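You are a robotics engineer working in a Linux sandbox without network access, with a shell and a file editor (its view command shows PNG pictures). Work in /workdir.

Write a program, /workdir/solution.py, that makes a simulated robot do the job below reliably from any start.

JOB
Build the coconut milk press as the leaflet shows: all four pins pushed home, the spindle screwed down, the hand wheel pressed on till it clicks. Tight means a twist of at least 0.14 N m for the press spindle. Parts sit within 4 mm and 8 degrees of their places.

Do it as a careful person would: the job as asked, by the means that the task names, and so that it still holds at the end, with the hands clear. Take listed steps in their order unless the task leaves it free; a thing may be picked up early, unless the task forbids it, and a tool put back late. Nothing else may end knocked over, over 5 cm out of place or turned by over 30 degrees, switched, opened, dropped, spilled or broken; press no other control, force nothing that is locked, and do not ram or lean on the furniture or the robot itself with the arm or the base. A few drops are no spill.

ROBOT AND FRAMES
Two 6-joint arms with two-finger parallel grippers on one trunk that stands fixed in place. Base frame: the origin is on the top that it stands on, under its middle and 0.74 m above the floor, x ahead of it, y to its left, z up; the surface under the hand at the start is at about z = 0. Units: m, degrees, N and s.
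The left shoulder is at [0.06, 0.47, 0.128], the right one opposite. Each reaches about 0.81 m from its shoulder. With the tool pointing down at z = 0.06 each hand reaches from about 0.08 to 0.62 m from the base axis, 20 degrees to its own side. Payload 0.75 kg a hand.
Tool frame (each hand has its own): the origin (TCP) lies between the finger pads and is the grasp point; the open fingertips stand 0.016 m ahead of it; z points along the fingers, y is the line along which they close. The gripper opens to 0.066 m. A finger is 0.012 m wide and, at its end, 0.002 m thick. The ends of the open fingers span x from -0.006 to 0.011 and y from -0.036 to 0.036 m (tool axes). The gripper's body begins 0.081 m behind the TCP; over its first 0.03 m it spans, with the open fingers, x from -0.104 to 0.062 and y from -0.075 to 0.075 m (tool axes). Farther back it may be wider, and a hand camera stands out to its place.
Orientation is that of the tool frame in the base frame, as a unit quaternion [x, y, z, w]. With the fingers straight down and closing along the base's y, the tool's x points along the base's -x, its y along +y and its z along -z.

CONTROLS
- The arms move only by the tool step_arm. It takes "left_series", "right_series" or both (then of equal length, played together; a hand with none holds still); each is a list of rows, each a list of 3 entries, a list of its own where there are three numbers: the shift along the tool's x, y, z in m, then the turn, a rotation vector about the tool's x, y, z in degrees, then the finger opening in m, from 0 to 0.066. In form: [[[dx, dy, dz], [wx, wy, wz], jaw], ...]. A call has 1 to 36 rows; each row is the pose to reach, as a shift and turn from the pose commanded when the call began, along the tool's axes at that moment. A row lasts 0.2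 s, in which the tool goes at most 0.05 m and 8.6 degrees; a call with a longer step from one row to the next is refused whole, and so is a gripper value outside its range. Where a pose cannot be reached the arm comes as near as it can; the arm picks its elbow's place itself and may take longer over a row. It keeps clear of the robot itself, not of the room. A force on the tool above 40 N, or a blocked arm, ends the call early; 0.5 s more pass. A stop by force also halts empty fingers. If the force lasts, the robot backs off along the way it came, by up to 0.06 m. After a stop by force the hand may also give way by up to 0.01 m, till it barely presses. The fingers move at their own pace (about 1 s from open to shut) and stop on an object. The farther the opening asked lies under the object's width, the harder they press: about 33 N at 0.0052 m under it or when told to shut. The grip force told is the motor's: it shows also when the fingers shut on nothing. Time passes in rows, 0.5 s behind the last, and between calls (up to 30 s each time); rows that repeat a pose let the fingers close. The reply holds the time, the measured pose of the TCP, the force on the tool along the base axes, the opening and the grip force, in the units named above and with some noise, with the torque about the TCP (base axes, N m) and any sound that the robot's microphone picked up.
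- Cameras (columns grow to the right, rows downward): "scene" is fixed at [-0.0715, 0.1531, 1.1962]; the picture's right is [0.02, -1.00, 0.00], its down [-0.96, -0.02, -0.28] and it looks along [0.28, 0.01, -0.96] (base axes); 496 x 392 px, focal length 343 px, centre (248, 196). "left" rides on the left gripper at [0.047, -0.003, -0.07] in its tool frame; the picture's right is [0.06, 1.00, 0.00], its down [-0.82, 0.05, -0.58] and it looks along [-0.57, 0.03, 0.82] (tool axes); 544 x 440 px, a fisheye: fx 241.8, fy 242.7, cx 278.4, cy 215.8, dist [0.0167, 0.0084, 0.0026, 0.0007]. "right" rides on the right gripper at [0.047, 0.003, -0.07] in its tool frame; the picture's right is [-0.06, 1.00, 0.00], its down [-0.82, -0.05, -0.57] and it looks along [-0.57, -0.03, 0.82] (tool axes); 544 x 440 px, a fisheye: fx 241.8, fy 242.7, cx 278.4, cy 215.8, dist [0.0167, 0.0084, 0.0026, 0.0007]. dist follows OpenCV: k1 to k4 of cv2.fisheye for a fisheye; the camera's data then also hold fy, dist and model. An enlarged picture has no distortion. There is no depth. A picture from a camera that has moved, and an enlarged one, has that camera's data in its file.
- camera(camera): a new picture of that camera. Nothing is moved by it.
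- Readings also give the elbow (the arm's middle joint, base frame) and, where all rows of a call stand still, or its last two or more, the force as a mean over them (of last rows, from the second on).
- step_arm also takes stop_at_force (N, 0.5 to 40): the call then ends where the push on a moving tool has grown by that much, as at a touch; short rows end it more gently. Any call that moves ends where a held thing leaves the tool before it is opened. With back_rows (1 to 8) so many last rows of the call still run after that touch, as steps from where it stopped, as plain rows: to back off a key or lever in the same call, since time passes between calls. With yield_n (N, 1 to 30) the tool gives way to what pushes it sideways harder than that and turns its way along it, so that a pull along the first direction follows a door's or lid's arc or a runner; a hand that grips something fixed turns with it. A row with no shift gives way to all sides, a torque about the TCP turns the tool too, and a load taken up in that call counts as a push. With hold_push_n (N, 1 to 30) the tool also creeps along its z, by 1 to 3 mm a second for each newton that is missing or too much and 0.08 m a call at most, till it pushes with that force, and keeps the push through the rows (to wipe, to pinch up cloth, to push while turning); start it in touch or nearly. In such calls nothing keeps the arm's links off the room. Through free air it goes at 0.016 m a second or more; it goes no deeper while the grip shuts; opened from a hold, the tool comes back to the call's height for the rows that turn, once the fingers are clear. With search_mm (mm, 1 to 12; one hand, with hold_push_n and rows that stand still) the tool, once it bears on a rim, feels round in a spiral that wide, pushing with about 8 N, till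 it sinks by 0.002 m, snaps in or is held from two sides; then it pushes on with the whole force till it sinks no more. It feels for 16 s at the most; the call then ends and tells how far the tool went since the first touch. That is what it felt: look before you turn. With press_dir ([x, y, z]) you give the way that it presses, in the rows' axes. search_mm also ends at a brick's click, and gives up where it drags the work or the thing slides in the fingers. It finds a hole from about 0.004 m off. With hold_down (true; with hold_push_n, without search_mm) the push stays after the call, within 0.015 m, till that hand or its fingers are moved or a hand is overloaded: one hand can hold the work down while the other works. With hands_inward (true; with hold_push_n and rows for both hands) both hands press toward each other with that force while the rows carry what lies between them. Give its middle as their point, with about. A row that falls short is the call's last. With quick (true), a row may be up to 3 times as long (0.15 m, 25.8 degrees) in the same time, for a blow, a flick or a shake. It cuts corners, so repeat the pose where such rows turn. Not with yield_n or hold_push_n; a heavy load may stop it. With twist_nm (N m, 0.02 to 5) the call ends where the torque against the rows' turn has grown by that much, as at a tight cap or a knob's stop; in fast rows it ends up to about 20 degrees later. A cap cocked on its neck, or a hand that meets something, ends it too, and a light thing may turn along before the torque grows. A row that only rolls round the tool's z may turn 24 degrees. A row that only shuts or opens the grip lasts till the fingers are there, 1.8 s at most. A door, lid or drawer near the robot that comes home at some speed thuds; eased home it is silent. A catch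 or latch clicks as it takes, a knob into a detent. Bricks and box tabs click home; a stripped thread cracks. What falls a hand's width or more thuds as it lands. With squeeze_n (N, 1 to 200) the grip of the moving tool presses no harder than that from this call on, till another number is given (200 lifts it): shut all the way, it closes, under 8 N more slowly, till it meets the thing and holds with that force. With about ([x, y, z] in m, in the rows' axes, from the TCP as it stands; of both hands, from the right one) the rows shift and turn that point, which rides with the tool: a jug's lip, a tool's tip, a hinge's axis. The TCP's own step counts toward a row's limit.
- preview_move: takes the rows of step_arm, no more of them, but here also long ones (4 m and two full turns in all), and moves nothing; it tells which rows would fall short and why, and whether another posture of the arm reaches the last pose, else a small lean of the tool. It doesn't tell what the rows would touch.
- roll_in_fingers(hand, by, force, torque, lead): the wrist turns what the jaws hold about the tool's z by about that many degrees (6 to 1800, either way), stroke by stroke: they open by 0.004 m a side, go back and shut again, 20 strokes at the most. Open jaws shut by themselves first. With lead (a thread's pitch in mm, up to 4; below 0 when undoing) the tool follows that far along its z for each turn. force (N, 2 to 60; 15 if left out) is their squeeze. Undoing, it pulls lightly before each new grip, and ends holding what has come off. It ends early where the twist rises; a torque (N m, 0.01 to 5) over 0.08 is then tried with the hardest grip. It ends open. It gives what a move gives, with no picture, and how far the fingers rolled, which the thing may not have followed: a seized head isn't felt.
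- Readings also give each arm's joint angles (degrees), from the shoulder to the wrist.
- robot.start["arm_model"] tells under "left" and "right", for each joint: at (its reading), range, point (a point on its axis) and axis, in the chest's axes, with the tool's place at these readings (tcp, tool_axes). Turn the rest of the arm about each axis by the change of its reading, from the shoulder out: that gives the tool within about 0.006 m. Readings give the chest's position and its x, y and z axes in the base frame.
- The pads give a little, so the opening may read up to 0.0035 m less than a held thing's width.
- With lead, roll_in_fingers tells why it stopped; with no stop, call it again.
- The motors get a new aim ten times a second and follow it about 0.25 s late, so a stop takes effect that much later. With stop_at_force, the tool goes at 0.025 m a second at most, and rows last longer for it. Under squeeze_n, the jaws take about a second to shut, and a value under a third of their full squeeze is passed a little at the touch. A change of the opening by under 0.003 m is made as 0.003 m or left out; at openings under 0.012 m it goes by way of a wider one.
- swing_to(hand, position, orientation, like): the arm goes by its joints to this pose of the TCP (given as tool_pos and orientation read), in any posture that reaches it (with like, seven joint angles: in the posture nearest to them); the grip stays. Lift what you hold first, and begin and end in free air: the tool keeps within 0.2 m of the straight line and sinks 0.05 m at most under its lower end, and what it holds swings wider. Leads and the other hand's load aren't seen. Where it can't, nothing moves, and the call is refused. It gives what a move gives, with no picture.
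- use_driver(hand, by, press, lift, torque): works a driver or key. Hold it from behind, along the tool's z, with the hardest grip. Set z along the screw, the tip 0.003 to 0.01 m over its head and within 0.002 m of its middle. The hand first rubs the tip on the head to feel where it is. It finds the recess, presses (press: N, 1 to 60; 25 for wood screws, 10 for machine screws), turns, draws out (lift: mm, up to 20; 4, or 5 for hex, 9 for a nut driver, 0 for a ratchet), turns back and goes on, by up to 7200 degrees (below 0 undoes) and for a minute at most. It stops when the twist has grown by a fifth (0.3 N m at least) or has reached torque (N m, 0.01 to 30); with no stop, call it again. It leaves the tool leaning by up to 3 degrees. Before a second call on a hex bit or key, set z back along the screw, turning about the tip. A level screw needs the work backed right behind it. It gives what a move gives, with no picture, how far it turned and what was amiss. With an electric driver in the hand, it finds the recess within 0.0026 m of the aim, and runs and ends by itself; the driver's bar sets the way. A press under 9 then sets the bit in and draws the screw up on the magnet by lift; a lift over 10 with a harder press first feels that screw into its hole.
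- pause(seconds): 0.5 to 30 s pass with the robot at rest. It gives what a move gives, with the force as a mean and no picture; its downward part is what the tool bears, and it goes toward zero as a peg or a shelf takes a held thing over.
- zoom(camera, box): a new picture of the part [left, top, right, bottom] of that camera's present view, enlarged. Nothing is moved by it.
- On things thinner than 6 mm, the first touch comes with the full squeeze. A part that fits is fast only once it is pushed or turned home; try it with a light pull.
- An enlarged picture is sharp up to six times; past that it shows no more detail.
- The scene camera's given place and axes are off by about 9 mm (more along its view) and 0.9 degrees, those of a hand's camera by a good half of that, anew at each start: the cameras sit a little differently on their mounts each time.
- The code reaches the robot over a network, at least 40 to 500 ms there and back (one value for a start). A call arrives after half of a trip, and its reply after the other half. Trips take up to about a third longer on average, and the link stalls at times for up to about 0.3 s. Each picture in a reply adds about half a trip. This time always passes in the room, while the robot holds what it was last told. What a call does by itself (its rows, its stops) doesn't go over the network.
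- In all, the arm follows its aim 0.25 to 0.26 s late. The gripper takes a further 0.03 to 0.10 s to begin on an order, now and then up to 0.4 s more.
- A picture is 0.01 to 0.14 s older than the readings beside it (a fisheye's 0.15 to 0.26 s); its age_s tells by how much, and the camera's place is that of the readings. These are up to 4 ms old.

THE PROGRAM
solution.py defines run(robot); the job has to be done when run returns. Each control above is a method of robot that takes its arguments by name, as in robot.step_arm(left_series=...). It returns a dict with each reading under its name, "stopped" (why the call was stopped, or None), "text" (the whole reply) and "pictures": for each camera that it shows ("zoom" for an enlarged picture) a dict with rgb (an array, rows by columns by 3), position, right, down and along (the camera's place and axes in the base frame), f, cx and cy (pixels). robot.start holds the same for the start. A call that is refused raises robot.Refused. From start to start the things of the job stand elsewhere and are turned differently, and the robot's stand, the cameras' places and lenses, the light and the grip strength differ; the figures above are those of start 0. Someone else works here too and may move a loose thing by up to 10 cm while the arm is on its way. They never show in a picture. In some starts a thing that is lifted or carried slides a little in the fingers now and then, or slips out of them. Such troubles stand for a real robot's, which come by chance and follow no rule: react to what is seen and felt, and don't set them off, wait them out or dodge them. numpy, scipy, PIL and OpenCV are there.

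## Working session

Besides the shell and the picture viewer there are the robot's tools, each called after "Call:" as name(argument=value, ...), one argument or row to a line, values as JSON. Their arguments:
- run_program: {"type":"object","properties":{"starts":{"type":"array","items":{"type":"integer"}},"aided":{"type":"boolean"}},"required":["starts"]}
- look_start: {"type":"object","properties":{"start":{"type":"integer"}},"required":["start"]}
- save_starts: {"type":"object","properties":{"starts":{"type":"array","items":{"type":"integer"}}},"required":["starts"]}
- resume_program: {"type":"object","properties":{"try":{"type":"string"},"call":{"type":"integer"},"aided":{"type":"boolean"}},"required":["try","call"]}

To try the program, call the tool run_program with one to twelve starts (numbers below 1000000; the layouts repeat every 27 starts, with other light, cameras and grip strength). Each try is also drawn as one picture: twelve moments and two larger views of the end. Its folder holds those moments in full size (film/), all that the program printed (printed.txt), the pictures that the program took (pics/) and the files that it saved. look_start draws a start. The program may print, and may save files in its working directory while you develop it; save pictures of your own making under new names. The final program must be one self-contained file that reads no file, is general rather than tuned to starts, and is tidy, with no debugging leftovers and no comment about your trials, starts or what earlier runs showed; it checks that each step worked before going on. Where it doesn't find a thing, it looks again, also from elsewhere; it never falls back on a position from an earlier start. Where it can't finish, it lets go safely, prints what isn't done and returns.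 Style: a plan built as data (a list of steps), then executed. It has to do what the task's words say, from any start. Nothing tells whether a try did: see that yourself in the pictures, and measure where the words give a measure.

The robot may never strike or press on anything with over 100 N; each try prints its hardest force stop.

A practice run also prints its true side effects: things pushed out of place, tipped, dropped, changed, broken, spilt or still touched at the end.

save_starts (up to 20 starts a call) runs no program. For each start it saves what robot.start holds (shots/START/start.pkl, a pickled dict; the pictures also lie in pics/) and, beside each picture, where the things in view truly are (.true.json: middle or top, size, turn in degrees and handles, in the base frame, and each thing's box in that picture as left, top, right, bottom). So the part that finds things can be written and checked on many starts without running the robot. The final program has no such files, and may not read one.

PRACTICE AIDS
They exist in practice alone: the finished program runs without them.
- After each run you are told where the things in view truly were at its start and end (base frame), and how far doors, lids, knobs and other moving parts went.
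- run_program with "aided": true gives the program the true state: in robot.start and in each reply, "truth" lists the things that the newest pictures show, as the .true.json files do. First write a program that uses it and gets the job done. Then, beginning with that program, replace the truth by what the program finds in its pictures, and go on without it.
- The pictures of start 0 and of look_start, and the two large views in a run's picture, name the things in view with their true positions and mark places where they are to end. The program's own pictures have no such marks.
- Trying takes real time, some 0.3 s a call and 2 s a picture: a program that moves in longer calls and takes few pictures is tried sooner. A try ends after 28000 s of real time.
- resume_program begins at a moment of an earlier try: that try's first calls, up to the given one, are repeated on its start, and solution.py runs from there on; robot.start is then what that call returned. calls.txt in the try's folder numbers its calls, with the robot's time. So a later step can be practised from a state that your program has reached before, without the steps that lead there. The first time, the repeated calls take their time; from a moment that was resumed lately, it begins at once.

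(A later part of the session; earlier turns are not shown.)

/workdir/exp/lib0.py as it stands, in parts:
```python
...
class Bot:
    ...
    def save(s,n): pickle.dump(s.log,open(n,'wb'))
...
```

View /tmp/ends.png

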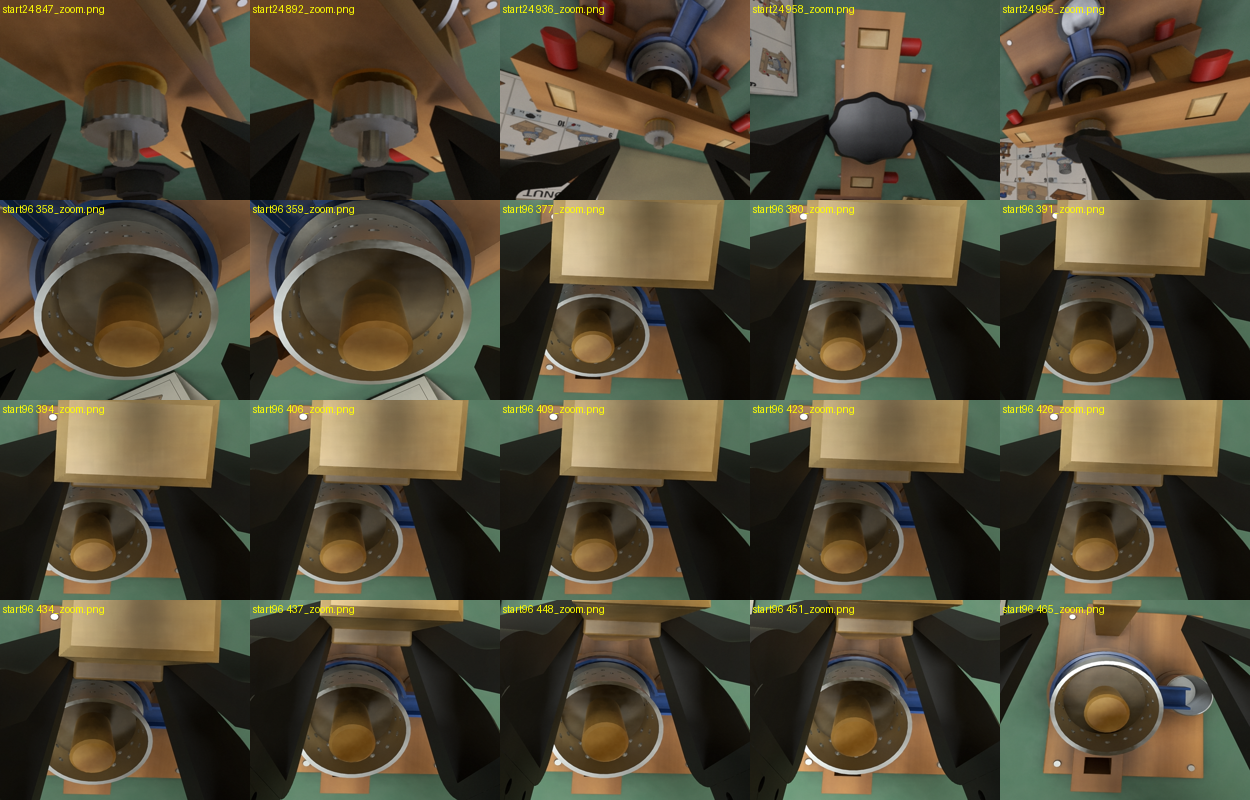

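```bash
cd /workdir && python3 - <<'P'
from PIL import Image, ImageDraw
import glob
W,H=250,200
im=Image.new('RGB',(W*5,H*4))
fs=[f'runs/041_start96/pics/{n}_zoom.png' for n in (217,225,226,232,233,236,244,259,270,271)]
for s in (20,84):
    fs+=sorted(glob.glob(f'runs/041_start{s}/film/*.png'))[2:7]
for k,f in enumerate(fs):
    t=Image.open(f).convert('RGB').resize((W,H)); ImageDraw.Draw(t).text((3,3),f.split('/')[1][4:]+' '+f.split('/')[-1],fill='yellow')
    im.paste(t,(k%5*W,k//5*H))
im.save('/tmp/ends.png')
P
grep -n -i "run 0\|trial\|start [0-9]\|debug\|open(\|# dev\|truth" solution.py | head
```

```text
(no output)
```

View /tmp/ends.png

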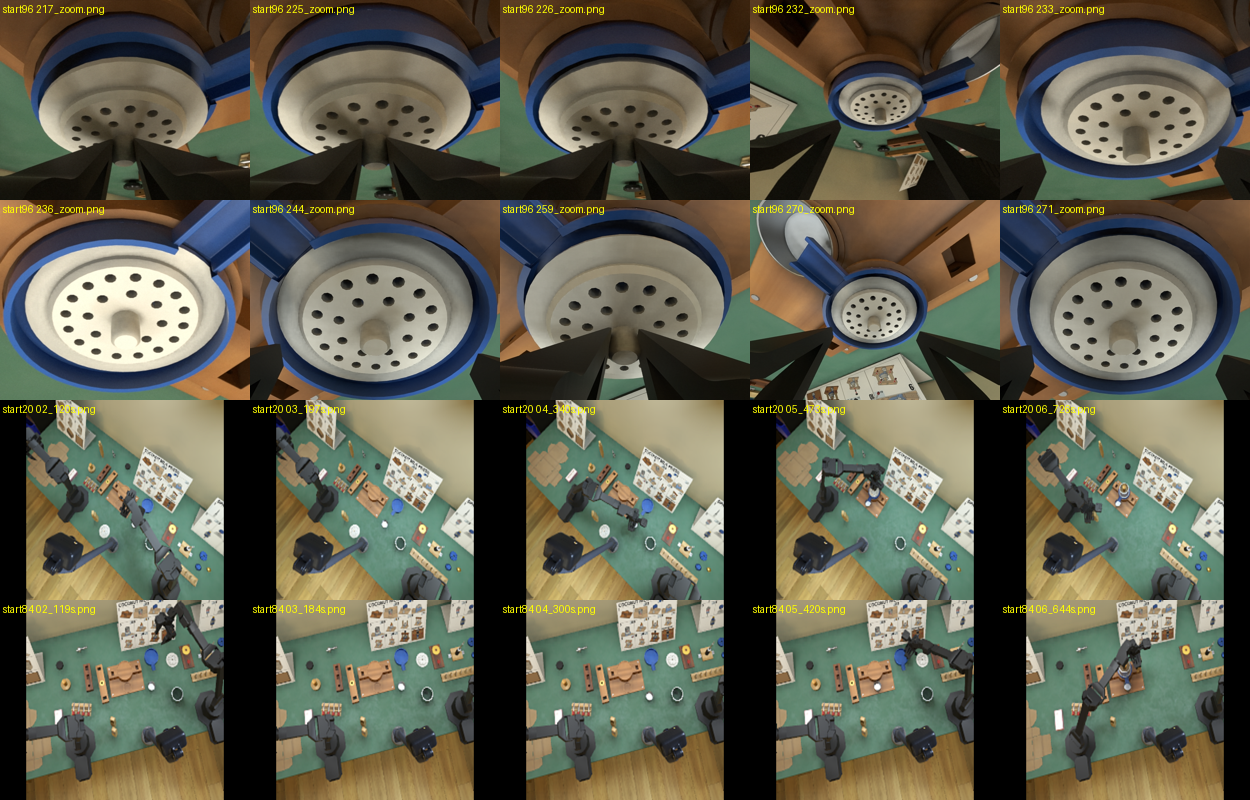

